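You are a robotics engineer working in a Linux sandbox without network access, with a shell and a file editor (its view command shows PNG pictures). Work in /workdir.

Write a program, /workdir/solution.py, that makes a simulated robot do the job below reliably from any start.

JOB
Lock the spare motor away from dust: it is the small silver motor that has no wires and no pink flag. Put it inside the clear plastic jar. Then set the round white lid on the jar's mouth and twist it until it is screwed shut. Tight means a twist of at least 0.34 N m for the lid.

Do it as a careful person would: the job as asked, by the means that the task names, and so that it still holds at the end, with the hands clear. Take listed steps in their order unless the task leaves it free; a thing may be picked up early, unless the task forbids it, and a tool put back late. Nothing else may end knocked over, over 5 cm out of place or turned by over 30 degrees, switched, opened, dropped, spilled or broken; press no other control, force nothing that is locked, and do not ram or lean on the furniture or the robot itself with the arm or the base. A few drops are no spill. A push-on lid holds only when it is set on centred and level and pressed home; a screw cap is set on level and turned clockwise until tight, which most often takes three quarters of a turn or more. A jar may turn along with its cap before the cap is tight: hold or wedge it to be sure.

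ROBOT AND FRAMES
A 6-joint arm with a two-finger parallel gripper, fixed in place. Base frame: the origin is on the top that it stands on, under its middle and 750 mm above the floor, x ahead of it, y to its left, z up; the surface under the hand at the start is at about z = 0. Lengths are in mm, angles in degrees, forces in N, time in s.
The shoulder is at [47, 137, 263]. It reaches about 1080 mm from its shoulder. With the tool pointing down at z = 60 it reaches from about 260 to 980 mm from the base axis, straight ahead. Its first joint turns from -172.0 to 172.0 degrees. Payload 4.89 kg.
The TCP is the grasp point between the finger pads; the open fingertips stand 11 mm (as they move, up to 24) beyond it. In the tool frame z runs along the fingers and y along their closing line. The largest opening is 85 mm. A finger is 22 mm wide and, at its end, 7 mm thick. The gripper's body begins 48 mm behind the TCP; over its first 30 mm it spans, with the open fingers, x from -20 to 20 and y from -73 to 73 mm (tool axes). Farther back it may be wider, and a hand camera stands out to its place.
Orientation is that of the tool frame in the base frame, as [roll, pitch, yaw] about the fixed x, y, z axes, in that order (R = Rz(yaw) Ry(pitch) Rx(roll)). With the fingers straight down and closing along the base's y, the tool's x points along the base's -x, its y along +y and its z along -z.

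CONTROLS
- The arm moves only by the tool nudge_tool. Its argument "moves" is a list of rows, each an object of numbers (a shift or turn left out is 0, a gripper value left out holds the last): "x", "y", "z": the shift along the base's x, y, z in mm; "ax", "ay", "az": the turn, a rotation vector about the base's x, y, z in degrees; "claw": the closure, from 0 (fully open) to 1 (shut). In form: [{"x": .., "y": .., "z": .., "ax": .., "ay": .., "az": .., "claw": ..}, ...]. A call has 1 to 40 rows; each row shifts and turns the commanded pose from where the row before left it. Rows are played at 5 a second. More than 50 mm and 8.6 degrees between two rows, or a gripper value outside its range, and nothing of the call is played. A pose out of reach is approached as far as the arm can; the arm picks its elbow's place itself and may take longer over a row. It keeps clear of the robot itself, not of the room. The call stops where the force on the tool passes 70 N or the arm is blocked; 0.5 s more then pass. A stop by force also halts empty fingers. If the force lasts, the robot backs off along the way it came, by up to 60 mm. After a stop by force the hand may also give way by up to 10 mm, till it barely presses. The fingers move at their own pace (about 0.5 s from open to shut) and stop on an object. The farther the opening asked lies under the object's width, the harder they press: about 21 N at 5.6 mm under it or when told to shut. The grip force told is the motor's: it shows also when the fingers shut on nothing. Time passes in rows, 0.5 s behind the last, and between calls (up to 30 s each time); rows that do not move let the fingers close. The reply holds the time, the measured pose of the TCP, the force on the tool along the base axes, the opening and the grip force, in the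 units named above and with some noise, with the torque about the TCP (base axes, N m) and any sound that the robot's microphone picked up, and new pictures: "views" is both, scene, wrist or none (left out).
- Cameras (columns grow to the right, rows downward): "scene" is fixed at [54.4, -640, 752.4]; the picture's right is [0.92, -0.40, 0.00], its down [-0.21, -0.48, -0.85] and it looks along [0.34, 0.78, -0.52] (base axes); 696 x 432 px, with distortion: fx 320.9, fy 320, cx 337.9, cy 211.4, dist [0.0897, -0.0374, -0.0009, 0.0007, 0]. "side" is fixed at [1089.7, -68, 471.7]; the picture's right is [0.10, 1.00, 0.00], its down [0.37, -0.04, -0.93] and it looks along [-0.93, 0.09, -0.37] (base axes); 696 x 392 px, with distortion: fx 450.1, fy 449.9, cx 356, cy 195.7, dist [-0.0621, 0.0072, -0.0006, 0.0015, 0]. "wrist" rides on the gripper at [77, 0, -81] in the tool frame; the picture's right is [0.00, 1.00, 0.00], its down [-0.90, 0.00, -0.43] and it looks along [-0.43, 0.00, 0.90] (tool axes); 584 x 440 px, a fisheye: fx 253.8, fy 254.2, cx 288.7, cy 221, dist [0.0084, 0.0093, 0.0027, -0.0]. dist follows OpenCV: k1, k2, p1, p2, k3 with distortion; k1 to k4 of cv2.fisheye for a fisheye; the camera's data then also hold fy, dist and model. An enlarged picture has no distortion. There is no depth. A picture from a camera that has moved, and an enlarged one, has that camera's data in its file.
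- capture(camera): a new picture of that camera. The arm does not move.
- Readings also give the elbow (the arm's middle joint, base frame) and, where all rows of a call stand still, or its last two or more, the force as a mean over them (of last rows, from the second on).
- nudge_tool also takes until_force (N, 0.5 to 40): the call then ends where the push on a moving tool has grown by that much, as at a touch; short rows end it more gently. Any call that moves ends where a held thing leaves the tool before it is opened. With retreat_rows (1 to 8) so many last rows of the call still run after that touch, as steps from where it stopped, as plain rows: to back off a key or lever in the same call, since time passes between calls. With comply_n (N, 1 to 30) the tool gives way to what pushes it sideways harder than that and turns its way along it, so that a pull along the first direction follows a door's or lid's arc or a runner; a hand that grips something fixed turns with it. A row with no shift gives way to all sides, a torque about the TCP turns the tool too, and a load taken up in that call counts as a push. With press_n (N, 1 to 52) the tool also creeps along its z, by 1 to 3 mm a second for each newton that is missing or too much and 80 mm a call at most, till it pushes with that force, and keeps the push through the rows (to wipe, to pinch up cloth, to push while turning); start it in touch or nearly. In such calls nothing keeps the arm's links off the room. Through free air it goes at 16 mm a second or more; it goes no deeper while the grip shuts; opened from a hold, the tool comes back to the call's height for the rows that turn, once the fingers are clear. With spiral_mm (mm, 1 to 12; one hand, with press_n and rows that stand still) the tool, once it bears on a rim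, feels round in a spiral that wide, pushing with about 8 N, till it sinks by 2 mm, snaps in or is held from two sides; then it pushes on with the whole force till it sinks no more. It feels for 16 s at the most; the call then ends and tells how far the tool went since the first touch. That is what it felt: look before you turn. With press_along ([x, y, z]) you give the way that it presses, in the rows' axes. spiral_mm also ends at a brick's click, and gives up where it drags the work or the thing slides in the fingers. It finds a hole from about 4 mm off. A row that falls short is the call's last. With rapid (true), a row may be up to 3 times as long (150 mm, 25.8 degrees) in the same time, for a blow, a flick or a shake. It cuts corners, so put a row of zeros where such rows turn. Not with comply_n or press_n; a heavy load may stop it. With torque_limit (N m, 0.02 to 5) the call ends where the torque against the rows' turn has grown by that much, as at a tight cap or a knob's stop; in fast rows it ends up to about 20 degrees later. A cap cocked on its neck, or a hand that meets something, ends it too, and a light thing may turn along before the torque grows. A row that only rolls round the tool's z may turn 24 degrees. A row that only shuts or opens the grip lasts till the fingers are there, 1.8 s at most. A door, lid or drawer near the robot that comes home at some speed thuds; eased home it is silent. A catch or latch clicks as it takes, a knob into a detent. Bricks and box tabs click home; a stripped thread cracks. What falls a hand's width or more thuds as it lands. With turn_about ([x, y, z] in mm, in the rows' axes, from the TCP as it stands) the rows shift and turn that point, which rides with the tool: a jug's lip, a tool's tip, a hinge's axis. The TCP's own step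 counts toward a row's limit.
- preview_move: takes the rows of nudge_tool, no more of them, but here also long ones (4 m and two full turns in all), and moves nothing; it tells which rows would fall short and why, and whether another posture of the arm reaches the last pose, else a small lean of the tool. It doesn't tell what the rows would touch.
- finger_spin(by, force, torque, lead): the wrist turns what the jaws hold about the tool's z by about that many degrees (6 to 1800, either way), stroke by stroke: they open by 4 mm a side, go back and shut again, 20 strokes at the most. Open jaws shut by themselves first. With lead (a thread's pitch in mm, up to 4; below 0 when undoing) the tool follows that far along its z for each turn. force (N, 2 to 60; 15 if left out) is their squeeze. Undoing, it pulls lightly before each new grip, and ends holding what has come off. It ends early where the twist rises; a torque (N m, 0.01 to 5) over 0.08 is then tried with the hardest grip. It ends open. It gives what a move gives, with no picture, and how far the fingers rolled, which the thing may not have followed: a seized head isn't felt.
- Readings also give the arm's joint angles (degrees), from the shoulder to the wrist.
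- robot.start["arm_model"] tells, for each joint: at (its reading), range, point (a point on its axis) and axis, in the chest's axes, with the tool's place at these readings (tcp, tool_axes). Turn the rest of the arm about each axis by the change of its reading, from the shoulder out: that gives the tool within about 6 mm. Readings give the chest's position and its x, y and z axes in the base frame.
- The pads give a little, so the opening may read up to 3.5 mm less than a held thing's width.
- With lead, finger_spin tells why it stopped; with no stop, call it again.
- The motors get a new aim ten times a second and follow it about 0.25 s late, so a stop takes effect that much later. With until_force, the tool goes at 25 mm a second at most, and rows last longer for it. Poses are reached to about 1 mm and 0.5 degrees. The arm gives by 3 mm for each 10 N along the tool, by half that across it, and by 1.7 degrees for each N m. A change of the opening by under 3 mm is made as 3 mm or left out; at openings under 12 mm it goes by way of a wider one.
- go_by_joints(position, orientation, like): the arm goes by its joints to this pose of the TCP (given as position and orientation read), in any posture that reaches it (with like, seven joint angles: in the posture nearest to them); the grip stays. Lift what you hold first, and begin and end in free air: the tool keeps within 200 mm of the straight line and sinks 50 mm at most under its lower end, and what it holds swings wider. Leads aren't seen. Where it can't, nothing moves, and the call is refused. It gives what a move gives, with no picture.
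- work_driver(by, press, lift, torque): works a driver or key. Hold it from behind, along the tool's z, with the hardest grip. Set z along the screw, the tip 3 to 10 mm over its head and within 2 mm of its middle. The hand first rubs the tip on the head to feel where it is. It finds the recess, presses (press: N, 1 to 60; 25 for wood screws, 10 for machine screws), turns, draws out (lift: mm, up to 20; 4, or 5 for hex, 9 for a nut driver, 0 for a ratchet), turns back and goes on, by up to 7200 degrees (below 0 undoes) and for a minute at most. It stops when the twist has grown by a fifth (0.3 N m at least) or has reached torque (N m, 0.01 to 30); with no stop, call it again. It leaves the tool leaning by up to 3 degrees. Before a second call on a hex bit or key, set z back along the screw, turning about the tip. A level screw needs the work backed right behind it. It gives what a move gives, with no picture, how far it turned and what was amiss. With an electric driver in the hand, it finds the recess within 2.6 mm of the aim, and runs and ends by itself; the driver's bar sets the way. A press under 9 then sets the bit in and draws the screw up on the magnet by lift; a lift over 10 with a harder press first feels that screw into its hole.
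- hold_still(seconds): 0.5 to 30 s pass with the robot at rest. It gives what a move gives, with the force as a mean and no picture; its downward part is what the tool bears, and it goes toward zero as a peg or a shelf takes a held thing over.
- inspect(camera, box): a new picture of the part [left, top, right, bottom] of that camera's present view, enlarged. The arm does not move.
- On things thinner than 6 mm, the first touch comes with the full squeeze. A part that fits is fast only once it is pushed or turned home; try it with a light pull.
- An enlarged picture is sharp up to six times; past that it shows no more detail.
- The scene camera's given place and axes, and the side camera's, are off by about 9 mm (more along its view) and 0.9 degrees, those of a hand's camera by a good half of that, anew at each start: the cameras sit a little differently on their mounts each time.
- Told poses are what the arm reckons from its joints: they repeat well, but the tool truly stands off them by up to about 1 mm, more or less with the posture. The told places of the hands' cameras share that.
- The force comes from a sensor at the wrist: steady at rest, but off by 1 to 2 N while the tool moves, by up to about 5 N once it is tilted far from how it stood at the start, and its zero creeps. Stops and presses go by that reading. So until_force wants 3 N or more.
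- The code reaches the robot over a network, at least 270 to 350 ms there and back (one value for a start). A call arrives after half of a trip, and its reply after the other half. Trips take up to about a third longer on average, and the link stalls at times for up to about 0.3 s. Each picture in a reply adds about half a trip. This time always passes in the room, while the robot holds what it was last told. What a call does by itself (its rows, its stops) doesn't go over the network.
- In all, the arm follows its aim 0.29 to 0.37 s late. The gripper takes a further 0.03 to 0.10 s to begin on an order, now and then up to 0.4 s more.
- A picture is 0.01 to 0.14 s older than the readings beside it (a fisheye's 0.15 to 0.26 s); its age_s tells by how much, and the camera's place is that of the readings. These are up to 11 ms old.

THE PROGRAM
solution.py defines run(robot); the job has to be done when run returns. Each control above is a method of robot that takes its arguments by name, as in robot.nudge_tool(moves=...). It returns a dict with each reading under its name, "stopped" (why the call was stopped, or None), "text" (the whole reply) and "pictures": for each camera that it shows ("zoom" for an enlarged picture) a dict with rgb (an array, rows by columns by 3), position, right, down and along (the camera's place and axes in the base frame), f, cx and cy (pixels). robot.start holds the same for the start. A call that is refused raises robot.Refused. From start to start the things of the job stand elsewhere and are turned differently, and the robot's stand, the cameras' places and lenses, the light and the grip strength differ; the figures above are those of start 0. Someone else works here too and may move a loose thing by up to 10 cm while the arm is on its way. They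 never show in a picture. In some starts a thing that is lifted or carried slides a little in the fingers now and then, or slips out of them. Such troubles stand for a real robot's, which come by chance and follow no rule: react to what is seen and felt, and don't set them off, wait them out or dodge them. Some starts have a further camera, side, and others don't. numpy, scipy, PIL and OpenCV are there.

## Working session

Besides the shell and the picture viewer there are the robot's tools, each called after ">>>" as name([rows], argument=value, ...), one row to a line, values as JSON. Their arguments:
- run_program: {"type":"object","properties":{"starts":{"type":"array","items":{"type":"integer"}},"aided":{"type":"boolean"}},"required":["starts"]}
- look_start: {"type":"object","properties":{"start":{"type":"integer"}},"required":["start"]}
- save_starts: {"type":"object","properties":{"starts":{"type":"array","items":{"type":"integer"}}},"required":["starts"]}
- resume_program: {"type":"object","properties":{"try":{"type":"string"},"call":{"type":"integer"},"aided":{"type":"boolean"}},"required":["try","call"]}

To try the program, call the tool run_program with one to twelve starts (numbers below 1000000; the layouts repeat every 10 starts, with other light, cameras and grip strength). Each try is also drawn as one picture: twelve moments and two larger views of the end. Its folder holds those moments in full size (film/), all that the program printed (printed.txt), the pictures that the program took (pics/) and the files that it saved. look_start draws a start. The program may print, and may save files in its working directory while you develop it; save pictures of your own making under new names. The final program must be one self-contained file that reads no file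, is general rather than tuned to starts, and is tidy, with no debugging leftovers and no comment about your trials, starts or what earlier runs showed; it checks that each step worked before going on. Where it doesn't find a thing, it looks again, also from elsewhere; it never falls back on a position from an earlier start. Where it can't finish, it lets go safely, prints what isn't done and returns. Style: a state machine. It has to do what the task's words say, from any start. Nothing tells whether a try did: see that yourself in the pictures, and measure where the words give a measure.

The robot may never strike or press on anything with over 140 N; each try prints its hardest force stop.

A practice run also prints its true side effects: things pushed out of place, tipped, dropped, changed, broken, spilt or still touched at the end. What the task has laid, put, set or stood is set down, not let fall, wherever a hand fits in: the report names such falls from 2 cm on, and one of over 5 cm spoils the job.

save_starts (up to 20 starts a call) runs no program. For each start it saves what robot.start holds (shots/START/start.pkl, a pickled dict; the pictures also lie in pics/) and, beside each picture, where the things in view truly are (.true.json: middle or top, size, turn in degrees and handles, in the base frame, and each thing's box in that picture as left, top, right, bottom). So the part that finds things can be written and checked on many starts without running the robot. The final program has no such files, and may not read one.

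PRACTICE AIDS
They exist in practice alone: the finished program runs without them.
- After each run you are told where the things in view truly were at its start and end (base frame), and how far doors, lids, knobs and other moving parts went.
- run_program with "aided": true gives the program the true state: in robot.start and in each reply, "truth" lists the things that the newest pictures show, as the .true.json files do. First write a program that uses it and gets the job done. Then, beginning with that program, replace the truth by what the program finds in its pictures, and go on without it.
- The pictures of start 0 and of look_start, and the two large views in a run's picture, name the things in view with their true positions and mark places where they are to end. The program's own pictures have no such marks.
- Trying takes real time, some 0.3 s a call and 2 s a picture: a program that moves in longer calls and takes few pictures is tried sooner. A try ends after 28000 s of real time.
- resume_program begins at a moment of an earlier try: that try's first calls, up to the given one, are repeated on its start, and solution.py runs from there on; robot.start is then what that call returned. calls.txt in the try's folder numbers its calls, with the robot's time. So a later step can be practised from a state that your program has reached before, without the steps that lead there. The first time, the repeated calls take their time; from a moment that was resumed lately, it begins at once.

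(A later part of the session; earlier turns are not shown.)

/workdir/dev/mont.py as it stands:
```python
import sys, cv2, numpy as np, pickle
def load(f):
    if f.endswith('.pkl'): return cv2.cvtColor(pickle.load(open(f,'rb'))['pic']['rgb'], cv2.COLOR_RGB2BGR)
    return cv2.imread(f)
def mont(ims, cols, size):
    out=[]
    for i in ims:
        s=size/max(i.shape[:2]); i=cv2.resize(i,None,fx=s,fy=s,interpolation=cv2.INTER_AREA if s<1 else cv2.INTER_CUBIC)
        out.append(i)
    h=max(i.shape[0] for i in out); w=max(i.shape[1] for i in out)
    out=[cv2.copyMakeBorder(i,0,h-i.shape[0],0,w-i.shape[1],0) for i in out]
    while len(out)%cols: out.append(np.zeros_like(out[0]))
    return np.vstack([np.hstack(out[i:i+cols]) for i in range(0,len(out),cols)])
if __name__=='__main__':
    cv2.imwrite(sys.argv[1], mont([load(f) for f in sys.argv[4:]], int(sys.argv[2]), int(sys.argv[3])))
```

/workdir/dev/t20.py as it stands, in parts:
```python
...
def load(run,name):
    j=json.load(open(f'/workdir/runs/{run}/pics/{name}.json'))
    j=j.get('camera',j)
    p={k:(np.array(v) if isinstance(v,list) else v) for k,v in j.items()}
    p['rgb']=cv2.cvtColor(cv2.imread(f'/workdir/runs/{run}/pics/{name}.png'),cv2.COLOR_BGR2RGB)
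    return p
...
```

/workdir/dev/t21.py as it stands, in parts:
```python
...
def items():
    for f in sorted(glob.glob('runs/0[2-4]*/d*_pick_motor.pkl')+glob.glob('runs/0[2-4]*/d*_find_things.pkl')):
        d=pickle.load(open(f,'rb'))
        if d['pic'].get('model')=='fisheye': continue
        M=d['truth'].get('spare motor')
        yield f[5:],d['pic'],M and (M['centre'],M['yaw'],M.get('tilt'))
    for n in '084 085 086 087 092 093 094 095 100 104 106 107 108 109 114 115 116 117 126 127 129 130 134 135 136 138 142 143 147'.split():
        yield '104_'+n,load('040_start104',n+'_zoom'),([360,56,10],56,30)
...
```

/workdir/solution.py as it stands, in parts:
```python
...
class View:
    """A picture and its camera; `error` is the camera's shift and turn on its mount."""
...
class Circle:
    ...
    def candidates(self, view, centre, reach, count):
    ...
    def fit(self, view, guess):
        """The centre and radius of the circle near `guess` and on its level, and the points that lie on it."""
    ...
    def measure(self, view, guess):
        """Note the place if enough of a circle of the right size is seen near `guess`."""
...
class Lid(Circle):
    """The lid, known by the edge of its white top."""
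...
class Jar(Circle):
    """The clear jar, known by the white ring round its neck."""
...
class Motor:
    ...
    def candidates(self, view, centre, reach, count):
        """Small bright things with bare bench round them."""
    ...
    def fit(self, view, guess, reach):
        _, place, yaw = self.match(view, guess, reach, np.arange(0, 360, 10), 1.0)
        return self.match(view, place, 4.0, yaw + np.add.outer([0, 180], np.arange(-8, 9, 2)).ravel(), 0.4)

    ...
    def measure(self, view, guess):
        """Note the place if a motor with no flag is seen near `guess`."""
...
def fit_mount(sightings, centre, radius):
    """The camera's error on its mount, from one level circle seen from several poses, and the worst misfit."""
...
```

>>> run_program(starts=[3310,3311,3312,3313,3314,3315,3316,3317,3318,3319])

```text
start 3310: the program ran to its end; ended at 268 s after 147 calls; force stops 0; side effects: none; picture: runs/063_start3310/film.png
truly, at the start (base frame, mm): spare motor middle [369.0, 73.0, 8.0], turned -39.0 degrees; parts jar middle [299.0, -161.0, 49.0], turned -100.0 degrees; right pad reverse key middle [585.0, -22.0, 25.0], slid to -0.0 (shut 0.0, open 2.0); right pad outer key middle [597.0, -7.0, 25.0], slid to -0.0 (shut 0.0, open 2.0); right pad inner key middle [572.0, -9.0, 25.0], slid to -0.0 (shut 0.0, open 2.0); right pad forward key middle [583.0, 6.0, 25.0], slid to -0.0 (shut 0.0, open 2.0); left pad inner key middle [532.0, -15.0, 25.0], slid to -0.0 (shut 0.0, open 2.0); remote control lid middle [550.0, -20.0, 20.0], turned to -0.0 degrees (shut 0.0, open 125.0); left pad reverse key middle [519.0, -29.0, 25.0], slid to -0.0 (shut 0.0, open 2.0); left pad forward key middle [517.0, -2.0, 25.0], slid to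 -0.0 (shut 0.0, open 2.0); left pad outer key middle [504.0, -16.0, 25.0], slid to -0.0 (shut 0.0, open 2.0); lithium cell middle [553.0, -40.0, 9.0], turned 6.0 degrees; remote control middle [551.0, -18.0, 10.0], turned 6.0 degrees; near small motor middle [617.0, 31.0, 8.0], turned -172.0 degrees; near gear motor middle [636.0, 37.0, 5.0], turned -154.0 degrees; far small motor middle [554.0, 75.0, 8.0], turned -176.0 degrees
truly, at the end (base frame, mm): spare motor middle [212.0, -185.0, 12.0], turned -164.0 degrees; parts jar middle [213.0, -186.0, 49.0], turned -109.0 degrees; lid middle [213.0, -186.0, 94.0], turned 112.0 degrees; left pad outer key middle [504.0, -16.0, 25.0], slid to -0.0 (shut 0.0, open 2.0); left pad reverse key middle [519.0, -29.0, 25.0], slid to -0.0 (shut 0.0, open 2.0); left pad forward key middle [517.0, -2.0, 25.0], slid to -0.0 (shut 0.0, open 2.0); left pad inner key middle [532.0, -15.0, 25.0], slid to -0.0 (shut 0.0, open 2.0)
truly, parts that move: right pad reverse key slides from 0 (shut) to 2 (open) mm: -0 at the start, -0 to -0 on the way, -0 at the end; right pad outer key slides from 0 (shut) to 2 (open) mm: -0 at the start, -0 to -0 on the way, -0 at the end; right pad inner key slides from 0 (shut) to 2 (open) mm: -0 at the start, -0 to -0 on the way, -0 at the end; right pad forward key slides from 0 (shut) to 2 (open) mm: -0 at the start, -0 to -0 on the way, -0 at the end; left pad inner key slides from 0 (shut) to 2 (open) mm: -0 at the start, -0 to -0 on the way, -0 at the end; remote control lid turns from 0 (shut) to 125 (open) degrees: -0 at the start, -0 to -0 on the way, -0 at the end; left pad reverse key slides from 0 (shut) to 2 (open) mm: -0 at the start, -0 to -0 on the way, -0 at the end; left pad forward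 key slides from 0 (shut) to 2 (open) mm: -0 at the start, -0 to -0 on the way, -0 at the end
state: calibrate
state: find things
state: draw jar out
state: check motor
state: pick motor
state: put motor
state: check motor
state: pick lid
state: set lid
state: run down
state: tighten
state: check lid
state: return jar
state: check lid
done

start 3311: the program ran to its end; ended at 255 s after 131 calls; force stops 0; side effects: none; picture: runs/063_start3311/film.png
truly, at the start (base frame, mm): spare motor middle [456.0, 73.0, 8.0], turned 145.0 degrees; parts jar middle [462.0, -311.0, 49.0], turned 84.0 degrees; tape roll middle [480.0, 276.0, 5.0], turned 0.0 degrees; far small motor middle [604.0, 75.0, 8.0], turned -176.0 degrees; green and black wire middle [637.0, 130.0, 3.0]; blue and red wire middle [638.0, 129.0, 3.0]; blue and red wire middle [624.0, 96.0, 3.0]; green and black wire middle [623.0, 94.0, 4.0]; far gear motor middle [622.0, 86.0, 5.0], turned 176.0 degrees; left pad forward key middle [567.0, -2.0, 25.0], slid to -0.0 (shut 0.0, open 2.0); left pad outer key middle [554.0, -16.0, 25.0], slid to -0.0 (shut 0.0, open 2.0); left pad inner key middle [582.0, -15.0, 25.0], slid to -0.0 (shut 0.0, open 2.0); bottle cap middle [341.0, 171.0, 10.0], turned 90.0 degrees; right pad forward key middle [633.0, 6.0, 25.0], slid to -0.0 (shut 0.0, open 2.0); bottle cap middle [341.0, 130.0, 10.0], turned 30.0 degrees; right pad inner key middle [622.0, -9.0, 25.0], slid to -0.0 (shut 0.0, open 2.0)
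truly, at the end (base frame, mm): spare motor middle [462.0, -316.0, 12.0], turned 9.0 degrees; parts jar middle [461.0, -313.0, 49.0], turned 51.0 degrees; lid middle [461.0, -313.0, 94.0], turned 118.0 degrees; left pad reverse key middle [569.0, -29.0, 25.0], slid to -0.0 (shut 0.0, open 2.0); lithium cell middle [603.0, -40.0, 9.0], turned 6.0 degrees; left pad outer key middle [554.0, -16.0, 25.0], slid to -0.0 (shut 0.0, open 2.0); left pad inner key middle [582.0, -15.0, 25.0], slid to -0.0 (shut 0.0, open 2.0); remote control lid middle [600.0, -20.0, 20.0], turned to -0.0 degrees (shut 0.0, open 125.0); right pad reverse key middle [635.0, -22.0, 25.0], slid to -0.0 (shut 0.0, open 2.0); left pad forward key middle [567.0, -2.0, 25.0], slid to -0.0 (shut 0.0, open 2.0); remote control middle [601.0, -18.0, 10.0], turned 6.0 degrees; right pad inner key middle [622.0, -9.0, 25.0], slid to -0.0 (shut 0.0, open 2.0); right pad outer key middle [647.0, -7.0, 25.0], slid to -0.0 (shut 0.0, open 2.0)
truly, parts that move: left pad forward key slides from 0 (shut) to 2 (open) mm: -0 at the start, -0 to -0 on the way, -0 at the end; left pad outer key slides from 0 (shut) to 2 (open) mm: -0 at the start, -0 to -0 on the way, -0 at the end; left pad inner key slides from 0 (shut) to 2 (open) mm: -0 at the start, -0 to -0 on the way, -0 at the end; right pad forward key slides from 0 (shut) to 2 (open) mm: -0 at the start, -0 to -0 on the way, -0 at the end; right pad inner key slides from 0 (shut) to 2 (open) mm: -0 at the start, -0 to -0 on the way, -0 at the end; left pad reverse key slides from 0 (shut) to 2 (open) mm: -0 at the start, -0 to -0 on the way, -0 at the end; remote control lid turns from 0 (shut) to 125 (open) degrees: -0 at the start, -0 to -0 on the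 way, -0 at the end; right pad reverse key slides from 0 (shut) to 2 (open) mm: -0 at the start, -0 to -0 on the way, -0 at the end
state: calibrate
state: find things
state: pick motor
state: pick motor
state: put motor
state: check motor
state: pick lid
state: set lid
state: run down
state: tighten
state: check lid
done

start 3312: the program ran to its end; ended at 215 s after 119 calls; force stops 0; side effects: none; picture: runs/063_start3312/film.png
truly, at the start (base frame, mm): spare motor middle [479.0, 185.0, 8.0], turned -55.0 degrees; parts jar middle [300.0, -260.0, 49.0], turned -90.0 degrees
truly, at the end (base frame, mm): spare motor middle [230.0, -297.0, 12.0], turned 167.0 degrees; parts jar middle [231.0, -297.0, 49.0], turned -120.0 degrees; lid middle [231.0, -297.0, 94.0], turned 106.0 degrees
truly, parts that move: left pad outer key slides from 0 (shut) to 2 (open) mm: -0 at the start, -0 to -0 on the way, -0 at the end; left pad reverse key slides from 0 (shut) to 2 (open) mm: -0 at the start, -0 to -0 on the way, -0 at the end; left pad forward key slides from 0 (shut) to 2 (open) mm: -0 at the start, -0 to -0 on the way, -0 at the end; left pad inner key slides from 0 (shut) to 2 (open) mm: -0 at the start, -0 to -0 on the way, -0 at the end; remote control lid turns from 0 (shut) to 125 (open) degrees: -0 at the start, -0 to -0 on the way, -0 at the end; right pad inner key slides from 0 (shut) to 2 (open) mm: -0 at the start, -0 to -0 on the way, -0 at the end; right pad reverse key slides from 0 (shut) to 2 (open) mm: -0 at the start, -0 to -0 on the way, -0 at the end; right pad forward key slides from 0 (shut) to 2 (open) mm: -0 at the start, -0 to -0 on the way, -0 at the end
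state: calibrate
state: find things
state: pick motor
state: put motor
state: check motor
state: pick lid
state: set lid
state: run down
state: tighten
state: check lid
done

start 3313: the program ran to its end; ended at 242 s after 131 calls; force stops 0; side effects: none; picture: runs/063_start3313/film.png
truly, at the start (base frame, mm): spare motor middle [488.0, 1.0, 8.0], turned -21.0 degrees; parts jar middle [321.0, -109.0, 49.0], turned 9.0 degrees; tape roll middle [480.0, 182.0, 5.0], turned 0.0 degrees; bottle cap middle [341.0, 171.0, 10.0], turned 90.0 degrees; card box lid middle [320.0, 300.0, 20.0], turned to -0.0 degrees (shut 0.0, open 125.0); wire spool middle [515.0, 375.0, 14.0], turned -40.0 degrees; bottle cap middle [341.0, 130.0, 10.0], turned 30.0 degrees; wire spool middle [450.0, 400.0, 14.0], turned -120.0 degrees; card box middle [320.0, 300.0, 7.0], turned -6.0 degrees; parts tray middle [315.0, 150.0, 11.0], turned -4.0 degrees; bottle cap middle [287.0, 171.0, 10.0], turned 60.0 degrees; bottle cap middle [287.0, 130.0, 10.0], turned 0.0 degrees
truly, at the end (base frame, mm): spare motor middle [320.0, -108.0, 12.0], turned -145.0 degrees; parts jar middle [320.0, -109.0, 49.0], turned -3.0 degrees; lid middle [320.0, -109.0, 94.0], turned 90.0 degrees; left pad outer key middle [554.0, -16.0, 25.0], slid to -0.0 (shut 0.0, open 2.0); left pad reverse key middle [569.0, -29.0, 25.0], slid to -0.0 (shut 0.0, open 2.0); left pad forward key middle [567.0, -2.0, 25.0], slid to -0.0 (shut 0.0, open 2.0); left pad inner key middle [582.0, -15.0, 25.0], slid to -0.0 (shut 0.0, open 2.0); remote control lid middle [600.0, -20.0, 20.0], turned to -0.0 degrees (shut 0.0, open 125.0); lithium cell middle [603.0, -40.0, 9.0], turned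 6.0 degrees; remote control middle [601.0, -18.0, 10.0], turned 6.0 degrees; right pad inner key middle [622.0, -9.0, 25.0], slid to -0.0 (shut 0.0, open 2.0); right pad reverse key middle [635.0, -22.0, 25.0], slid to -0.0 (shut 0.0, open 2.0); bottle cap middle [341.0, 130.0, 10.0], turned 30.0 degrees; right pad forward key middle [633.0, 6.0, 25.0], slid to -0.0 (shut 0.0, open 2.0); right pad outer key middle [647.0, -7.0, 25.0], slid to -0.0 (shut 0.0, open 2.0); bottle cap middle [287.0, 130.0, 10.0], turned 0.0 degrees
truly, parts that move: card box lid turns from 0 (shut) to 125 (open) degrees: -0 at the start, -0 to -0 on the way, -0 at the end; left pad outer key slides from 0 (shut) to 2 (open) mm: -0 at the start, -0 to -0 on the way, -0 at the end; left pad reverse key slides from 0 (shut) to 2 (open) mm: -0 at the start, -0 to -0 on the way, -0 at the end; left pad forward key slides from 0 (shut) to 2 (open) mm: -0 at the start, -0 to -0 on the way, -0 at the end; left pad inner key slides from 0 (shut) to 2 (open) mm: -0 at the start, -0 to -0 on the way, -0 at the end; remote control lid turns from 0 (shut) to 125 (open) degrees: -0 at the start, -0 to -0 on the way, -0 at the end; right pad inner key slides from 0 (shut) to 2 (open) mm: -0 at the start, -0 to -0 on the way, -0 at the end; right pad reverse key slides from 0 (shut) to 2 (open) mm: -0 at the start, -0 to -0 on the way, -0 at the end
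state: calibrate
state: find things
state: pick motor
state: put motor
state: check motor
state: pick lid
state: set lid
state: run down
state: run down
state: tighten
state: check lid
done

start 3314: the program ran to its end; ended at 206 s after 113 calls; force stops 0; side effects: none; picture: runs/063_start3314/film.png
truly, at the start (base frame, mm): spare motor middle [409.0, 59.0, 8.0], turned -59.0 degrees; parts jar middle [287.0, -205.0, 49.0], turned -3.0 degrees; wall lamp switch middle [470.0, 416.0, 559.0], turned to 12.0 degrees (shut -12.0, open 12.0); tape roll middle [418.0, 250.0, 5.0], turned 0.0 degrees; bottle cap middle [341.0, 171.0, 10.0], turned 90.0 degrees; bottle cap middle [341.0, 130.0, 10.0], turned 30.0 degrees; card box lid middle [320.0, 300.0, 20.0], turned to -0.0 degrees (shut 0.0, open 125.0); parts tray middle [315.0, 150.0, 11.0], turned -4.0 degrees; bottle cap middle [287.0, 171.0, 10.0], turned 60.0 degrees; bottle cap middle [287.0, 130.0, 10.0], turned 0.0 degrees
truly, at the end (base frame, mm): spare motor middle [284.0, -203.0, 12.0], turned 174.0 degrees; parts jar middle [285.0, -208.0, 49.0], turned -40.0 degrees; lid middle [285.0, -208.0, 94.0], turned 88.0 degrees; left pad outer key middle [554.0, -16.0, 25.0], slid to -0.0 (shut 0.0, open 2.0); left pad reverse key middle [569.0, -29.0, 25.0], slid to -0.0 (shut 0.0, open 2.0); left pad forward key middle [567.0, -2.0, 25.0], slid to -0.0 (shut 0.0, open 2.0); left pad inner key middle [582.0, -15.0, 25.0], slid to -0.0 (shut 0.0, open 2.0); lithium cell middle [603.0, -40.0, 9.0], turned 6.0 degrees; remote control lid middle [600.0, -20.0, 20.0], turned to -0.0 degrees (shut 0.0, open 125.0); remote control middle [601.0, -18.0, 10.0], turned 6.0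 degrees
truly, parts that move: wall lamp switch turns from -12 (shut) to 12 (open) degrees: 12 at the start, 12 to 12 on the way, 12 at the end; card box lid turns from 0 (shut) to 125 (open) degrees: -0 at the start, -0 to -0 on the way, -0 at the end; left pad outer key slides from 0 (shut) to 2 (open) mm: -0 at the start, -0 to -0 on the way, -0 at the end; left pad reverse key slides from 0 (shut) to 2 (open) mm: -0 at the start, -0 to -0 on the way, -0 at the end; left pad forward key slides from 0 (shut) to 2 (open) mm: -0 at the start, -0 to -0 on the way, -0 at the end; left pad inner key slides from 0 (shut) to 2 (open) mm: -0 at the start, -0 to -0 on the way, -0 at the end; remote control lid turns from 0 (shut) to 125 (open) degrees: -0 at the start, -0 to -0 on the way, -0 at the end; right pad inner key slides from 0 (shut) to 2 (open) mm: -0 at the start, -0 to -0 on the way, -0 at the end
state: calibrate
state: find things
state: pick motor
state: put motor
state: check motor
state: pick lid
state: set lid
state: run down
state: tighten
state: check lid
done

start 3315: the program ran to its end; ended at 215 s after 115 calls; force stops 0; side effects: none; picture: runs/063_start3315/film.png
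truly, at the start (base frame, mm): spare motor middle [486.0, 54.0, 8.0], turned -19.0 degrees; parts jar middle [369.0, -205.0, 49.0], turned -147.0 degrees; left pad reverse key middle [569.0, -29.0, 25.0], slid to -0.0 (shut 0.0, open 2.0); left pad outer key middle [554.0, -16.0, 25.0], slid to -0.0 (shut 0.0, open 2.0); lid middle [650.0, -210.0, 8.0], turned 0.0 degrees; left pad inner key middle [582.0, -15.0, 25.0], slid to -0.0 (shut 0.0, open 2.0); left pad forward key middle [567.0, -2.0, 25.0], slid to -0.0 (shut 0.0, open 2.0)
truly, at the end (base frame, mm): spare motor middle [373.0, -201.0, 12.0], turned -162.0 degrees; parts jar middle [369.0, -206.0, 49.0], turned -172.0 degrees; lid middle [369.0, -206.0, 94.0], turned 102.0 degrees; left pad reverse key middle [569.0, -29.0, 25.0], slid to -0.0 (shut 0.0, open 2.0); left pad outer key middle [554.0, -16.0, 25.0], slid to -0.0 (shut 0.0, open 2.0); left pad inner key middle [582.0, -15.0, 25.0], slid to -0.0 (shut 0.0, open 2.0); left pad forward key middle [567.0, -2.0, 25.0], slid to -0.0 (shut 0.0, open 2.0); lithium cell middle [603.0, -40.0, 9.0], turned 6.0 degrees; remote control lid middle [600.0, -20.0, 20.0], turned to -0.0 degrees (shut 0.0, open 125.0); remote control middle [601.0, -18.0, 10.0], turned 6.0 degrees; right pad reverse key middle [635.0, -22.0, 25.0], slid to -0.0 (shut 0.0, open 2.0); right pad inner key middle [622.0, -9.0, 25.0], slid to -0.0 (shut 0.0, open 2.0); right pad outer key middle [647.0, -7.0, 25.0], slid to -0.0 (shut 0.0, open 2.0); right pad forward key middle [633.0, 6.0, 25.0], slid to -0.0 (shut 0.0, open 2.0); near small motor flag middle [667.0, 26.0, 8.0], turned to -0.0 degrees (shut 0.0, open 360.0); far small motor flag middle [604.0, 70.0, 8.0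], turned to 0.0 degrees (shut 0.0, open 360.0)
truly, parts that move: left pad reverse key slides from 0 (shut) to 2 (open) mm: -0 at the start, -0 to -0 on the way, -0 at the end; left pad outer key slides from 0 (shut) to 2 (open) mm: -0 at the start, -0 to -0 on the way, -0 at the end; left pad inner key slides from 0 (shut) to 2 (open) mm: -0 at the start, -0 to -0 on the way, -0 at the end; left pad forward key slides from 0 (shut) to 2 (open) mm: -0 at the start, -0 to -0 on the way, -0 at the end; remote control lid turns from 0 (shut) to 125 (open) degrees: -0 at the start, -0 to -0 on the way, -0 at the end; right pad inner key slides from 0 (shut) to 2 (open) mm: -0 at the start, -0 to -0 on the way, -0 at the end; right pad reverse key slides from 0 (shut) to 2 (open) mm: -0 at the start, -0 to -0 on the way, -0 at the end; right pad forward key slides from 0 (shut) to 2 (open) mm: -0 at the start, -0 to -0 on the way, -0 at the end
state: calibrate
state: find things
state: pick motor
state: put motor
state: check motor
state: pick lid
state: set lid
state: run down
state: tighten
state: check lid
done

start 3316: the program ran to its end; ended at 352 s after 249 calls; force stops 0; side effects: none; picture: runs/063_start3316/film.png
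truly, at the start (base frame, mm): spare motor middle [419.0, -58.0, 8.0], turned 84.0 degrees; parts jar middle [256.0, -213.0, 49.0], turned 57.0 degrees; lid middle [550.0, -210.0, 8.0], turned 0.0 degrees
truly, at the end (base frame, mm): spare motor middle [153.0, -264.0, 14.0], turned 173.0 degrees; parts jar middle [173.0, -270.0, 49.0], turned 21.0 degrees; lid middle [173.0, -270.0, 94.0], turned 104.0 degrees
truly, parts that move: left pad reverse key slides from 0 (shut) to 2 (open) mm: -0 at the start, -0 to -0 on the way, -0 at the end; left pad inner key slides from 0 (shut) to 2 (open) mm: -0 at the start, -0 to -0 on the way, -0 at the end; left pad outer key slides from 0 (shut) to 2 (open) mm: -0 at the start, -0 to -0 on the way, -0 at the end; left pad forward key slides from 0 (shut) to 2 (open) mm: -0 at the start, -0 to -0 on the way, -0 at the end; right pad inner key slides from 0 (shut) to 2 (open) mm: -0 at the start, -0 to -0 on the way, -0 at the end; right pad reverse key slides from 0 (shut) to 2 (open) mm: -0 at the start, -0 to -0 on the way, -0 at the end; remote control lid turns from 0 (shut) to 125 (open) degrees: -0 at the start, -0 to -0 on the way, -0 at the end; right pad forward key slides from 0 (shut) to 2 (open) mm: -0 at the start, -0 to -0 on the way, -0 at the end
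state: calibrate
state: find things
state: draw jar out
state: check motor
state: pick motor
state: put motor
state: put motor
state: put motor
state: put motor
state: put motor
state: put motor
state: put motor
state: put motor
state: put motor
state: check motor
state: pick lid
state: set lid
state: run down
state: tighten
state: check lid
state: return jar
state: check lid
done

start 3317: the program ran to its end; ended at 198 s after 111 calls; force stops 0; side effects: none; picture: runs/063_start3317/film.png
truly, at the start (base frame, mm): spare motor middle [375.0, -50.0, 8.0], turned -137.0 degrees; parts jar middle [364.0, -214.0, 49.0], turned -103.0 degrees; left pad outer key middle [554.0, -16.0, 25.0], slid to -0.0 (shut 0.0, open 2.0); left pad reverse key middle [569.0, -29.0, 25.0], slid to -0.0 (shut 0.0, open 2.0); left pad forward key middle [567.0, -2.0, 25.0], slid to -0.0 (shut 0.0, open 2.0); left pad inner key middle [582.0, -15.0, 25.0], slid to -0.0 (shut 0.0, open 2.0); remote control lid middle [600.0, -20.0, 20.0], turned to -0.0 degrees (shut 0.0, open 125.0); right pad inner key middle [622.0, -9.0, 25.0], slid to -0.0 (shut 0.0, open 2.0); right pad reverse key middle [635.0, -22.0, 25.0], slid to -0.0 (shut 0.0, open 2.0); right pad forward key middle [633.0, 6.0, 25.0], slid to -0.0 (shut 0.0, open 2.0); lithium cell middle [603.0, -40.0, 9.0], turned 6.0 degrees; remote control middle [601.0, -18.0, 10.0], turned 6.0 degrees; right pad outer key middle [647.0, -7.0, 25.0], slid to -0.0 (shut 0.0, open 2.0); far small motor middle [604.0, 75.0, 8.0], turned -176.0 degrees; far gear motor middle [622.0, 86.0, 5.0], turned 176.0 degrees; near small motor middle [667.0, 31.0, 8.0], turned -172.0 degrees
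truly, at the end (base frame, mm): spare motor middle [361.0, -215.0, 12.0], turned -171.0 degrees; parts jar middle [362.0, -218.0, 49.0], turned -135.0 degrees; lid middle [362.0, -218.0, 94.0], turned 90.0 degrees; left pad reverse key middle [569.0, -29.0, 25.0], slid to -0.0 (shut 0.0, open 2.0); left pad outer key middle [554.0, -16.0, 25.0], slid to -0.0 (shut 0.0, open 2.0); left pad inner key middle [582.0, -15.0, 25.0], slid to -0.0 (shut 0.0, open 2.0); left pad forward key middle [567.0, -2.0, 25.0], slid to -0.0 (shut 0.0, open 2.0); lithium cell middle [603.0, -40.0, 9.0], turned 6.0 degrees; remote control lid middle [600.0, -20.0, 20.0], turned to -0.0 degrees (shut 0.0, open 125.0); remote control middle [601.0, -18.0, 10.0], turned 6.0 degrees; right pad reverse key middle [635.0, -22.0, 25.0], slid to -0.0 (shut 0.0, open 2.0); right pad inner key middle [622.0, -9.0, 25.0], slid to -0.0 (shut 0.0, open 2.0); right pad outer key middle [647.0, -7.0, 25.0], slid to -0.0 (shut 0.0, open 2.0); right pad forward key middle [633.0, 6.0, 25.0], slid to -0.0 (shut 0.0, open 2.0)
truly, parts that move: left pad outer key slides from 0 (shut) to 2 (open) mm: -0 at the start, -0 to -0 on the way, -0 at the end; left pad reverse key slides from 0 (shut) to 2 (open) mm: -0 at the start, -0 to -0 on the way, -0 at the end; left pad forward key slides from 0 (shut) to 2 (open) mm: -0 at the start, -0 to -0 on the way, -0 at the end; left pad inner key slides from 0 (shut) to 2 (open) mm: -0 at the start, -0 to -0 on the way, -0 at the end; remote control lid turns from 0 (shut) to 125 (open) degrees: -0 at the start, -0 to -0 on the way, -0 at the end; right pad inner key slides from 0 (shut) to 2 (open) mm: -0 at the start, -0 to -0 on the way, -0 at the end; right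 pad reverse key slides from 0 (shut) to 2 (open) mm: -0 at the start, -0 to -0 on the way, -0 at the end; right pad forward key slides from 0 (shut) to 2 (open) mm: -0 at the start, -0 to -0 on the way, -0 at the end
state: calibrate
state: find things
state: pick motor
state: put motor
state: check motor
state: pick lid
state: set lid
state: run down
state: tighten
state: check lid
done

start 3318: the program ran to its end; ended at 217 s after 117 calls; force stops 0; side effects: none; picture: runs/063_start3318/film.png
truly, at the start (base frame, mm): spare motor middle [536.0, -90.0, 8.0], turned 168.0 degrees; parts jar middle [425.0, -214.0, 49.0], turned -95.0 degrees; left pad reverse key middle [519.0, -29.0, 25.0], slid to -0.0 (shut 0.0, open 2.0); left pad outer key middle [504.0, -16.0, 25.0], slid to -0.0 (shut 0.0, open 2.0); left pad inner key middle [532.0, -15.0, 25.0], slid to -0.0 (shut 0.0, open 2.0); left pad forward key middle [517.0, -2.0, 25.0], slid to -0.0 (shut 0.0, open 2.0); remote control lid middle [550.0, -20.0, 20.0], turned to -0.0 degrees (shut 0.0, open 125.0); lithium cell middle [553.0, -40.0, 9.0], turned 6.0 degrees; right pad inner key middle [572.0, -9.0, 25.0], slid to -0.0 (shut 0.0, open 2.0); right pad reverse key middle [585.0, -22.0, 25.0], slid to -0.0 (shut 0.0, open 2.0); remote control middle [551.0, -18.0, 10.0], turned 6.0 degrees; right pad forward key middle [583.0, 6.0, 25.0], slid to -0.0 (shut 0.0, open 2.0); right pad outer key middle [597.0, -7.0, 25.0], slid to -0.0 (shut 0.0, open 2.0); lid middle [600.0, -210.0, 8.0], turned 0.0 degrees; far small motor middle [554.0, 75.0, 8.0], turned -176.0 degrees; near small motor middle [617.0, 31.0, 8.0], turned -172.0 degrees
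truly, at the end (base frame, mm): spare motor middle [490.0, -286.0, 12.0], turned -174.0 degrees; parts jar middle [490.0, -288.0, 49.0], turned -130.0 degrees; lid middle [490.0, -288.0, 94.0], turned 121.0 degrees; left pad reverse key middle [519.0, -29.0, 25.0], slid to -0.0 (shut 0.0, open 2.0); lithium cell middle [553.0, -40.0, 9.0], turned 6.0 degrees; right pad reverse key middle [585.0, -22.0, 25.0], slid to -0.0 (shut 0.0, open 2.0); remote control lid middle [550.0, -20.0, 20.0], turned to -0.0 degrees (shut 0.0, open 125.0); left pad inner key middle [532.0, -15.0, 25.0], slid to -0.0 (shut 0.0, open 2.0); left pad outer key middle [504.0, -16.0, 25.0], slid to -0.0 (shut 0.0, open 2.0); right pad inner key middle [572.0, -9.0, 25.0], slid to -0.0 (shut 0.0, open 2.0); remote control middle [551.0, -18.0, 10.0], turned 6.0 degrees; right pad outer key middle [597.0, -7.0, 25.0], slid to -0.0 (shut 0.0, open 2.0); left pad forward key middle [517.0, -2.0, 25.0], slid to -0.0 (shut 0.0, open 2.0); right pad forward key middle [583.0, 6.0, 25.0], slid to -0.0 (shut 0.0, open 2.0); near gear motor flag middle [646.0, 17.0, 5.0], turned to 0.0 degrees (shut 0.0, open 360.0); near small motor flag middle [617.0, 26.0, 8.0], turned to -0.0 degrees (shut 0.0, open 360.0)
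truly, parts that move: left pad reverse key slides from 0 (shut) to 2 (open) mm: -0 at the start, -0 to -0 on the way, -0 at the end; left pad outer key slides from 0 (shut) to 2 (open) mm: -0 at the start, -0 to -0 on the way, -0 at the end; left pad inner key slides from 0 (shut) to 2 (open) mm: -0 at the start, -0 to -0 on the way, -0 at the end; left pad forward key slides from 0 (shut) to 2 (open) mm: -0 at the start, -0 to -0 on the way, -0 at the end; remote control lid turns from 0 (shut) to 125 (open) degrees: -0 at the start, -0 to -0 on the way, -0 at the end; right pad inner key slides from 0 (shut) to 2 (open) mm: -0 at the start, -0 to -0 on the way, -0 at the end; right pad reverse key slides from 0 (shut) to 2 (open) mm: -0 at the start, -0 to -0 on the way, -0 at the end; right pad forward key slides from 0 (shut) to 2 (open) mm: -0 at the start, -0 to -0 on the way, -0 at the end
state: calibrate
state: find things
state: pick motor
state: put motor
state: check motor
state: pick lid
state: set lid
state: run down
state: tighten
state: check lid
done

start 3319: the program ran to its end; ended at 244 s after 131 calls; force stops 0; side effects: none; picture: runs/063_start3319/film.png
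truly, at the start (base frame, mm): spare motor middle [408.0, 184.0, 8.0], turned -58.0 degrees; parts jar middle [276.0, -206.0, 49.0], turned 12.0 degrees; left pad forward key middle [517.0, -2.0, 25.0], slid to -0.0 (shut 0.0, open 2.0); far small motor middle [554.0, 75.0, 8.0], turned -176.0 degrees; left pad outer key middle [504.0, -16.0, 25.0], slid to -0.0 (shut 0.0, open 2.0); blue and red wire middle [574.0, 96.0, 3.0]; green and black wire middle [573.0, 94.0, 4.0]; far gear motor middle [572.0, 86.0, 5.0], turned 176.0 degrees; left pad inner key middle [532.0, -15.0, 25.0], slid to -0.0 (shut 0.0, open 2.0); green and black wire middle [587.0, 130.0, 3.0]; bottle cap middle [291.0, 130.0, 10.0], turned 30.0 degrees; blue and red wire middle [588.0, 129.0, 3.0]; bottle cap middle [291.0, 171.0, 10.0], turned 90.0 degrees; far gear motor flag middle [571.0, 63.0, 5.0], turned to -0.0 degrees (shut 0.0, open 360.0); left pad reverse key middle [519.0, -29.0, 25.0], slid to -0.0 (shut 0.0, open 2.0); right pad forward key middle [583.0, 6.0, 25.0], slid to -0.0 (shut 0.0, open 2.0)
truly, at the end (base frame, mm): spare motor middle [279.0, -202.0, 12.0], turned -173.0 degrees; parts jar middle [278.0, -209.0, 49.0], turned -12.0 degrees; lid middle [278.0, -209.0, 94.0], turned 97.0 degrees; left pad reverse key middle [519.0, -29.0, 25.0], slid to -0.0 (shut 0.0, open 2.0); left pad outer key middle [504.0, -16.0, 25.0], slid to -0.0 (shut 0.0, open 2.0); left pad inner key middle [532.0, -15.0, 25.0], slid to -0.0 (shut 0.0, open 2.0); left pad forward key middle [517.0, -2.0, 25.0], slid to -0.0 (shut 0.0, open 2.0); lithium cell middle [553.0, -40.0, 9.0], turned 6.0 degrees; remote control lid middle [550.0, -20.0, 20.0], turned to -0.0 degrees (shut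 0.0, open 125.0); remote control middle [551.0, -18.0, 10.0], turned 6.0 degrees; right pad inner key middle [572.0, -9.0, 25.0], slid to -0.0 (shut 0.0, open 2.0); right pad reverse key middle [585.0, -22.0, 25.0], slid to -0.0 (shut 0.0, open 2.0); right pad forward key middle [583.0, 6.0, 25.0], slid to -0.0 (shut 0.0, open 2.0); right pad outer key middle [597.0, -7.0, 25.0], slid to -0.0 (shut 0.0, open 2.0)
truly, parts that move: left pad forward key slides from 0 (shut) to 2 (open) mm: -0 at the start, -0 to -0 on the way, -0 at the end; left pad outer key slides from 0 (shut) to 2 (open) mm: -0 at the start, -0 to -0 on the way, -0 at the end; left pad inner key slides from 0 (shut) to 2 (open) mm: -0 at the start, -0 to -0 on the way, -0 at the end; far gear motor flag turns from 0 (shut) to 360 (open) degrees: -0 at the start, -0 to -0 on the way, -0 at the end; left pad reverse key slides from 0 (shut) to 2 (open) mm: -0 at the start, -0 to -0 on the way, -0 at the end; right pad forward key slides from 0 (shut) to 2 (open) mm: -0 at the start, -0 to -0 on the way, -0 at the end; remote control lid turns from 0 (shut) to 125 (open) degrees: -0 at the start, -0 to -0 on the way, -0 at the end; right pad inner key slides from 0 (shut) to 2 (open) mm: -0 at the start, -0 to -0 on the way, -0 at the end
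state: calibrate
state: find things
state: pick motor
state: put motor
state: check motor
state: pick lid
state: put back
state: pick lid
state: set lid
state: run down
state: tighten
state: check lid
done
```

```bash
cd /workdir && ls runs/063_start3316/pics | grep png | tr '\n' ' '; sed -n 1,175p runs/063_start3316/calls.txt | awk '{printf "%s:%s:%s ",$1,$2,substr($4,1,3)}'; cat dev/spy.py dev/log.py
```

```text
000_scene.png 000_side.png 000_wrist.png 005_wrist.png 006_zoom.png 010_zoom.png 014_zoom.png 017_zoom.png 021_zoom.png 025_zoom.png 029_wrist.png 030_zoom.png 034_wrist.png 035_zoom.png 039_zoom.png 040_wrist.png 041_zoom.png 044_zoom.png 048_zoom.png 063_zoom.png 065_zoom.png 069_zoom.png 083_zoom.png 084_wrist.png 085_zoom.png 086_zoom.png 087_zoom.png 089_zoom.png 093_zoom.png 098_zoom.png 099_wrist.png 100_zoom.png 101_zoom.png 102_zoom.png 103_zoom.png 108_zoom.png 113_zoom.png 114_wrist.png 115_zoom.png 116_zoom.png 117_zoom.png 118_zoom.png 123_zoom.png 127_zoom.png 128_wrist.png 129_zoom.png 131_zoom.png 132_zoom.png 133_zoom.png 137_zoom.png 142_zoom.png 143_wrist.png 144_zoom.png 145_zoom.png 146_zoom.png 147_zoom.png 152_zoom.png 156_zoom.png 157_wrist.png 158_zoom.png 159_zoom.png 160_zoom.png 162_zoom.png 166_zoom.png 171_zoom.png 172_wrist.png 173_zoom.png 174_zoom.png 175_zoom.png 176_zoom.png 180_zoom.png 185_zoom.png 186_wrist.png 187_zoom.png 188_zoom.png 189_zoom.png 190_zoom.png 195_zoom.png 199_zoom.png 200_wrist.png 201_zoom.png 210_zoom.png 211_zoom.png 216_zoom.png 217_zoom.png 222_zoom.png 230_zoom.png 231_zoom.png 236_zoom.png 243_zoom.png 247_zoom.png 259_zoom.png 274_zoom.png 287_zoom.png 1:1.2:nud 2:4.2:nud 3:5.5:nud 4:5.9:cap 5:6.5:ins 6:9.2:nud 7:10.6:nud 8:11.0:ins 9:15.1:nud 10:16.5:nud 11:16.8:ins 12:18.6:nud 13:19.9:nud 14:20.3:ins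 15:24.5:nud 16:25.8:nud 17:26.1:ins 18:30.3:nud 19:31.7:nud 20:32.0:ins 21:35.4:nud 22:36.8:nud 23:37.1:cap 24:37.7:ins 25:39.7:nud 26:41.0:nud 27:41.4:cap 28:42.0:ins 29:45.1:nud 30:46.5:nud 31:46.8:ins 32:47.4:cap 33:47.9:ins 34:49.9:nud 35:51.2:nud 36:51.6:ins 37:53.2:nud 38:54.5:nud 39:54.9:ins 40:56.4:nud 41:58.6:nud 42:60.3:nud 43:61.5:nud 44:64.0:nud 45:66.2:nud 46:68.3:nud 47:70.3:nud 48:71.8:nud 49:73.8:nud 50:75.1:nud 51:75.5:ins 52:76.0:ins 53:79.2:nud 54:80.5:nud 55:80.9:ins 56:83.2:nud 57:85.0:nud 58:89.3:nud 59:90.4:nud 60:93.4:nud 61:94.9:nud 62:97.1:nud 63:100.0:nud 64:101.6:nud 65:102.7:nud 66:103.1:ins 67:103.6:cap 68:104.2:ins 69:104.7:ins 70:105.3:ins 71:105.9:ins 72:107.5:nud 73:109.0:nud 74:110.4:nud 75:110.7:ins 76:112.5:nud 77:114.0:nud 78:115.2:nud 79:115.5:ins 80:116.1:cap 81:116.7:ins 82:117.3:ins 83:117.8:ins 84:118.4:ins 85:120.0:nud 86:121.5:nud 87:122.8:nud 88:123.2:ins 89:125.0:nud 90:126.5:nud 91:127.7:nud 92:128.0:ins 93:128.6:cap 94:129.2:ins 95:129.7:ins 96:130.3:ins 97:130.9:ins 98:132.4:nud 99:134.0:nud 100:135.3:nud 101:135.7:ins 102:137.4:nud 103:139.0:nud 104:140.1:nud 105:140.5:ins 106:141.0:cap 107:141.6:ins 108:142.2:ins 109:142.7:ins 110:143.3:ins 111:144.9:nud 112:146.4:nud 113:147.8:nud 114:148.1:ins 115:149.9:nud 116:151.4:nud 117:152.6:nud 118:152.9:ins 119:153.5:cap 120:154.1:ins 121:154.6:ins 122:155.2:ins 123:155.8:ins 124:157.3:nud 125:158.9:nud 126:160.2:nud 127:160.6:ins 128:162.3:nud 129:163.9:nud 130:165.0:nud 131:165.4:ins 132:165.9:cap 133:166.5:ins 134:167.1:ins 135:167.6:ins 136:168.2:ins 137:169.8:nud 138:171.3:nud 139:172.7:nud 140:173.0:ins 141:174.8:nud 142:176.3:nud 143:177.5:nud 144:177.8:ins 145:178.4:cap 146:179.0:ins 147:179.5:ins 148:180.1:ins 149:180.7:ins 150:182.2:nud 151:183.8:nud 152:185.1:nud 153:185.5:ins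 154:187.2:nud 155:188.8:nud 156:189.9:nud 157:190.3:ins 158:190.8:cap 159:191.4:ins 160:191.9:ins 161:192.5:ins 162:193.1:ins 163:194.7:nud 164:196.2:nud 165:197.6:nud 166:197.9:ins 167:199.7:nud 168:201.2:nud 169:202.4:nud 170:202.7:ins 171:203.3:cap 172:203.8:ins 173:208.1:nud 174:209.2:nud 175:210.8:nud 

import pickle


class Spy:
    """Development wrapper: logs calls and saves pictures with the truth."""

    def __init__(self, robot):
        self.robot, self.start, self.Refused = robot, robot.start, robot.Refused
        self.n, self.truth, self.tag, self.last = 0, {}, 'pic', robot.start
        self.log = open('log.txt', 'w'); self.seen = {}
        self.keep(robot.start)

    def keep(self, r):
        tr = r.get('truth')
        if tr:
            for t in (tr['things'] if isinstance(tr, dict) and 'things' in tr else tr):
                if isinstance(t, dict):
                    self.truth[t['name']] = t

    def __getattr__(self, name):
        def call(**k):
            r = getattr(self.robot, name)(**k)
            self.keep(r)
            self.n += 1
            if 'position' in r:
                self.last = r
                o = {a: b for a, b in k.items() if a not in ('moves', 'turn_about')}
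                print(self.n, self.tag, name, len(k.get('moves', [])), o, 't', r['time'], 'p', r['position'], 'o', r['orientation'], 'F', r['contact_force'], 'Tz', r['wrist_torque'][2], 'w', r['opening'], r['grip_force'], 'j6', r['joint angles'][-1], r['stopped'] or '', '| ' + r['text'][r['text'].find('ound') - 1:][:100] if 'ound' in r['text'] else '', file=self.log, flush=True)
            if r.get('pictures') and self.truth:
                now = {n: (self.truth[n]['centre'], self.truth[n]['yaw'], self.truth[n].get('tilt')) for n in ('parts jar', 'lid', 'spare motor') if n in self.truth}
                ch = {n: v for n, v in now.items() if self.seen.get(n) != v}
                self.seen = now
                if ch:
                    print(self.n, self.tag, 'TRUTH', ch, file=self.log, flush=True)
            for pic in (r.get('pictures') or {}).values():
                pickle.dump(dict(pic=pic, last={a: b for a, b in self.last.items() if a != 'pictures'}, truth=self.truth, args=k), open(f'd{self.n:03d}_{self.tag}.pkl', 'wb'))
            return r
        return call


def wrap():
    global run, print
    import builtins, sys
    inner = run
    spy = [None]

    def logged(*a, **k):
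        if 'file' in k or spy[0] is None:
            return builtins.print(*a, **k)
        if a and a[0] == 'state:':
            spy[0].tag = a[1].replace(' ', '_')
        builtins.print('##', *a, file=spy[0].log, flush=True)
        if a and (a[0] == 'done' or str(a[0]).startswith('not')):
            builtins.print(*a)

    def outer(robot):
        np.set_printoptions(precision=1, suppress=True)
        spy[0] = Spy(robot)
        inner(spy[0])
        S = spy[0]
        if S.truth:
            S.tag = 'final'; S.capture(camera='wrist')
            J, L, M = (S.truth.get(n) for n in ('parts jar', 'lid', 'spare motor'))
            logged('FINAL', J['centre'], J['yaw'], L['centre'], L['yaw'], L.get('tilt'), M['centre'])
    run, print = outer, logged


wrap()
import sys,re
for l in open(sys.argv[1]+'/log.txt'):
    l=l.rstrip()
    if l.startswith('##'): print(l[:170]); continue
    if len(sys.argv)>2 and not any(a in l.split()[1] for a in sys.argv[2:]): continue
    l=re.sub(r' \S+ nudge_tool','',l,count=1).replace("{} ","").replace(', ',',').replace("'until_force': ","uf").replace("'torque_limit': ","tl")
    print(l[:200])
```

View /workdir/runs/063_start3316/film.png

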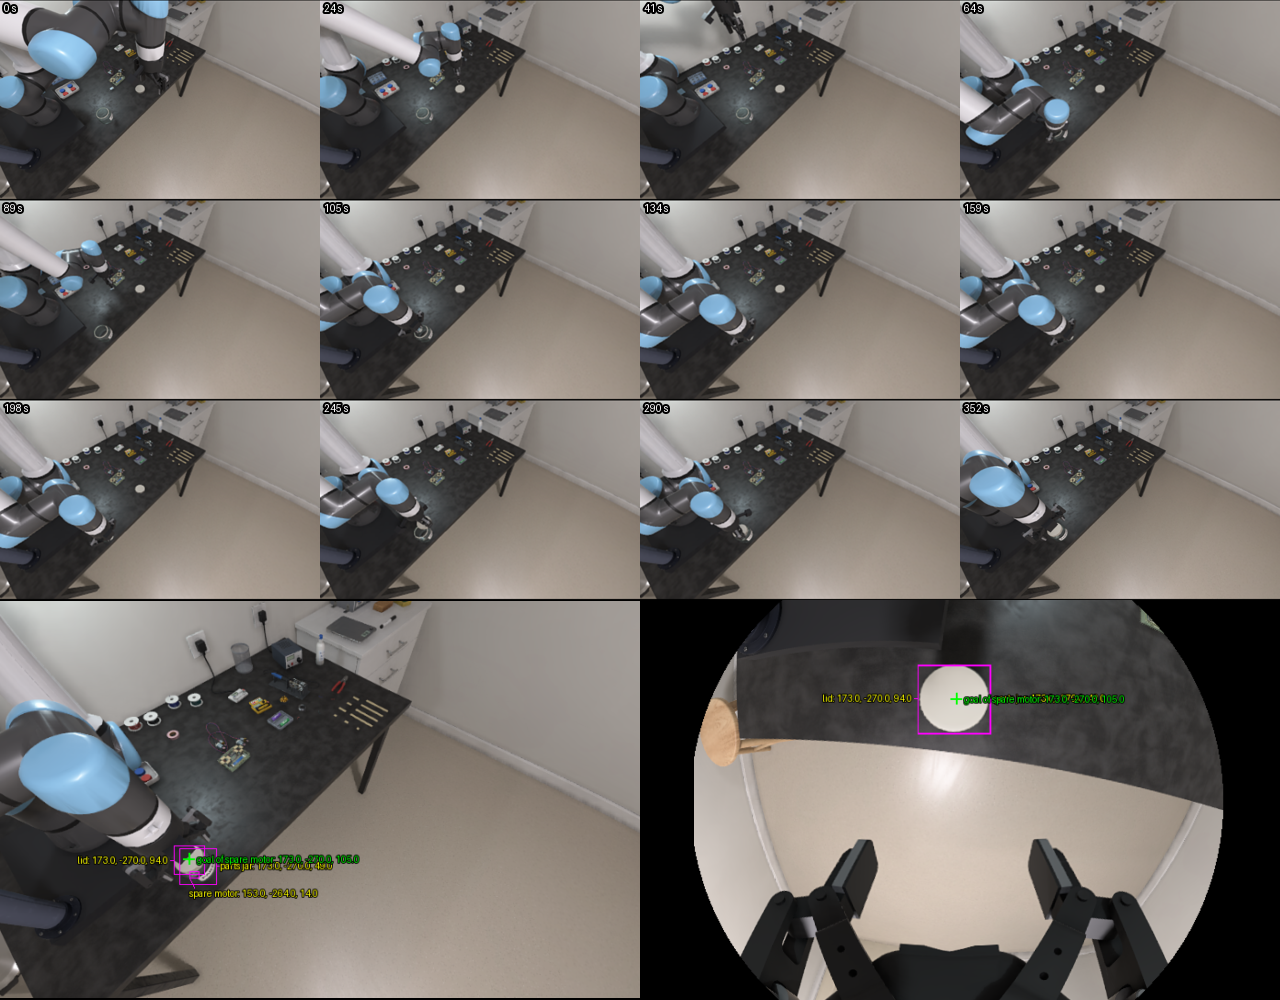

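```bash
cd /workdir && P=runs/063_start3316/pics; python3 dev/mont.py v/last_b.png 3 440 $P/083_zoom.png $P/084_wrist.png $P/093_zoom.png $P/098_zoom.png $P/199_zoom.png $P/201_zoom.png
```

```text
(no output)
```

View /workdir/v/last_b.png

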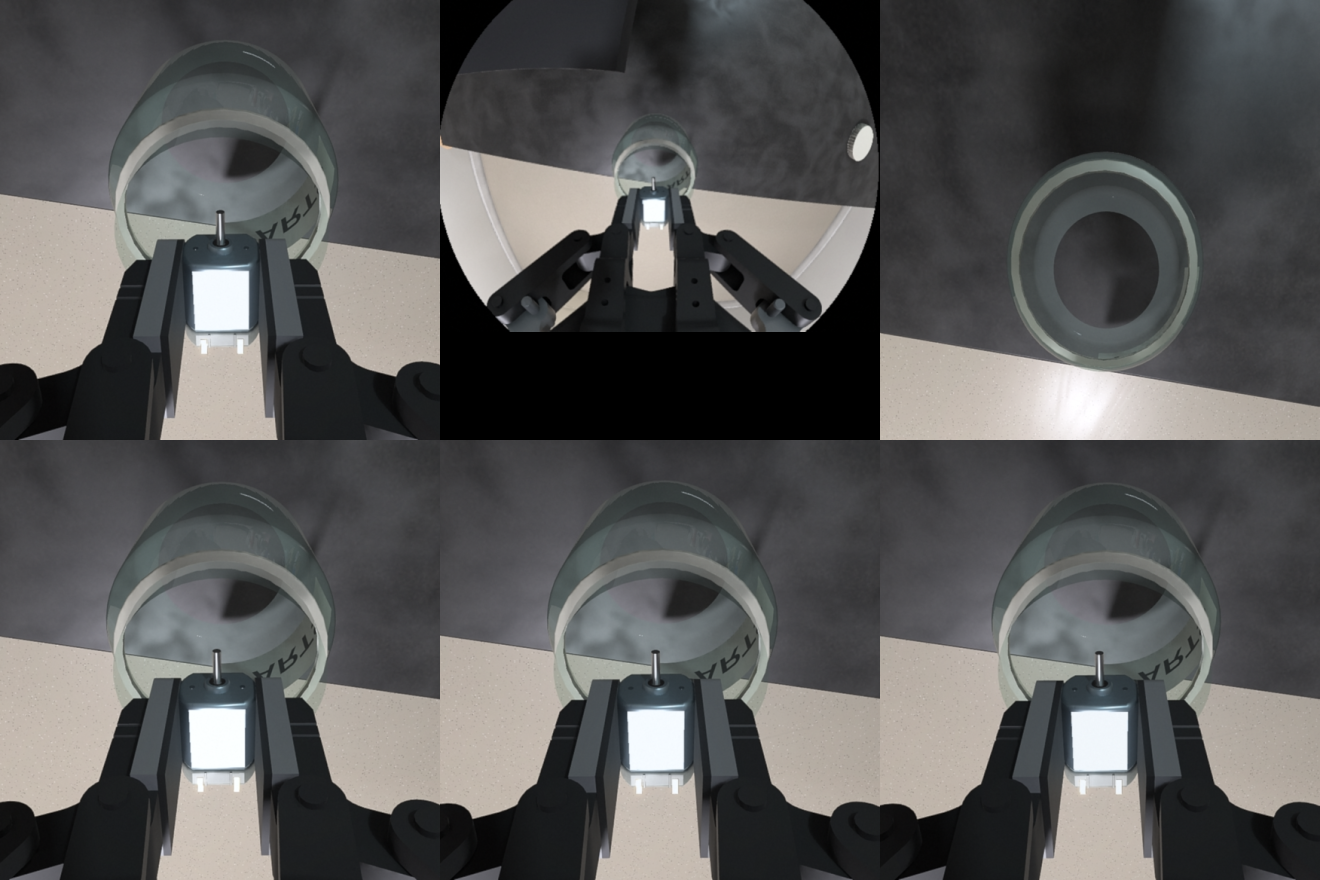

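```bash
cd /workdir && cat runs/063_start3316/pics/083_zoom.json; echo; cat > dev/t30.py <<'E'
import sys, json, glob, importlib.util, numpy as np, cv2
def module(path='/workdir/solution.py'):
    spec=importlib.util.spec_from_file_location('sol',path); m=importlib.util.module_from_spec(spec); spec.loader.exec_module(m); return m
def pic(f):
    d=json.load(open(f[:-4]+'.json')); d={k:(np.array(v) if isinstance(v,list) and k!='dist' else v) for k,v in d.items()}
    d['rgb']=cv2.cvtColor(cv2.imread(f),cv2.COLOR_BGR2RGB); return d
def mount(S,run):
    fs=sorted(glob.glob(run+'/pics/*_zoom.png')); lid=S.Lid(); z=np.zeros(6)
    v=S.View(pic(fs[0]),z); c=v.eye+v.axes[2]*(15-v.eye[2])/v.axes[2][2]
    assert lid.measure(v,c)
    sg=[]
    for f in fs[1:6]:
        v=S.View(pic(f),z); assert lid.measure(v,lid.place); sg.append((v,lid.outline))
    return S.fit_mount(sg,lid.place,lid.radius)[0]
if __name__=='__main__':
    np.set_printoptions(precision=1,suppress=True)
    S=module(); run='runs/063_start3316'; err=mount(S,run); print(err)
    jar=S.Jar(); g=np.array([189,-295,S.RING_HEIGHT])
    for n in (63,83,93,98,108,113,123,127,137,142,152,156,166,171,180,185,195,199,201,210,230):
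        v=S.View(pic(f'{run}/pics/{n:03d}_zoom.png'),err)
        c=jar.candidates(v,g,25,1)[0]; ce,r,o=jar.fit(v,c); print(n,c,ce,round(r,1),len(o))
E
python3 dev/t30.py
```

```text
{"position": [174.2, -220.0, 216.8], "right": [0.985, 0.1725, 0.0016], "down": [0.155, -0.8891, 0.4306], "along": [0.0757, -0.424, -0.9025], "f": 665.4, "cx": 305.7, "cy": 241.5, "age_s": 0.228}Traceback (most recent call last):
  File "/workdir/dev/t30.py", line 17, in <module>
    S=module(); run='runs/063_start3316'; err=mount(S,run); print(err)
                                              ~~~~~^^^^^^^
  File "/workdir/dev/t30.py", line 10, in mount
    assert lid.measure(v,c)
           ~~~~~~~~~~~^^^^^
AssertionError
```

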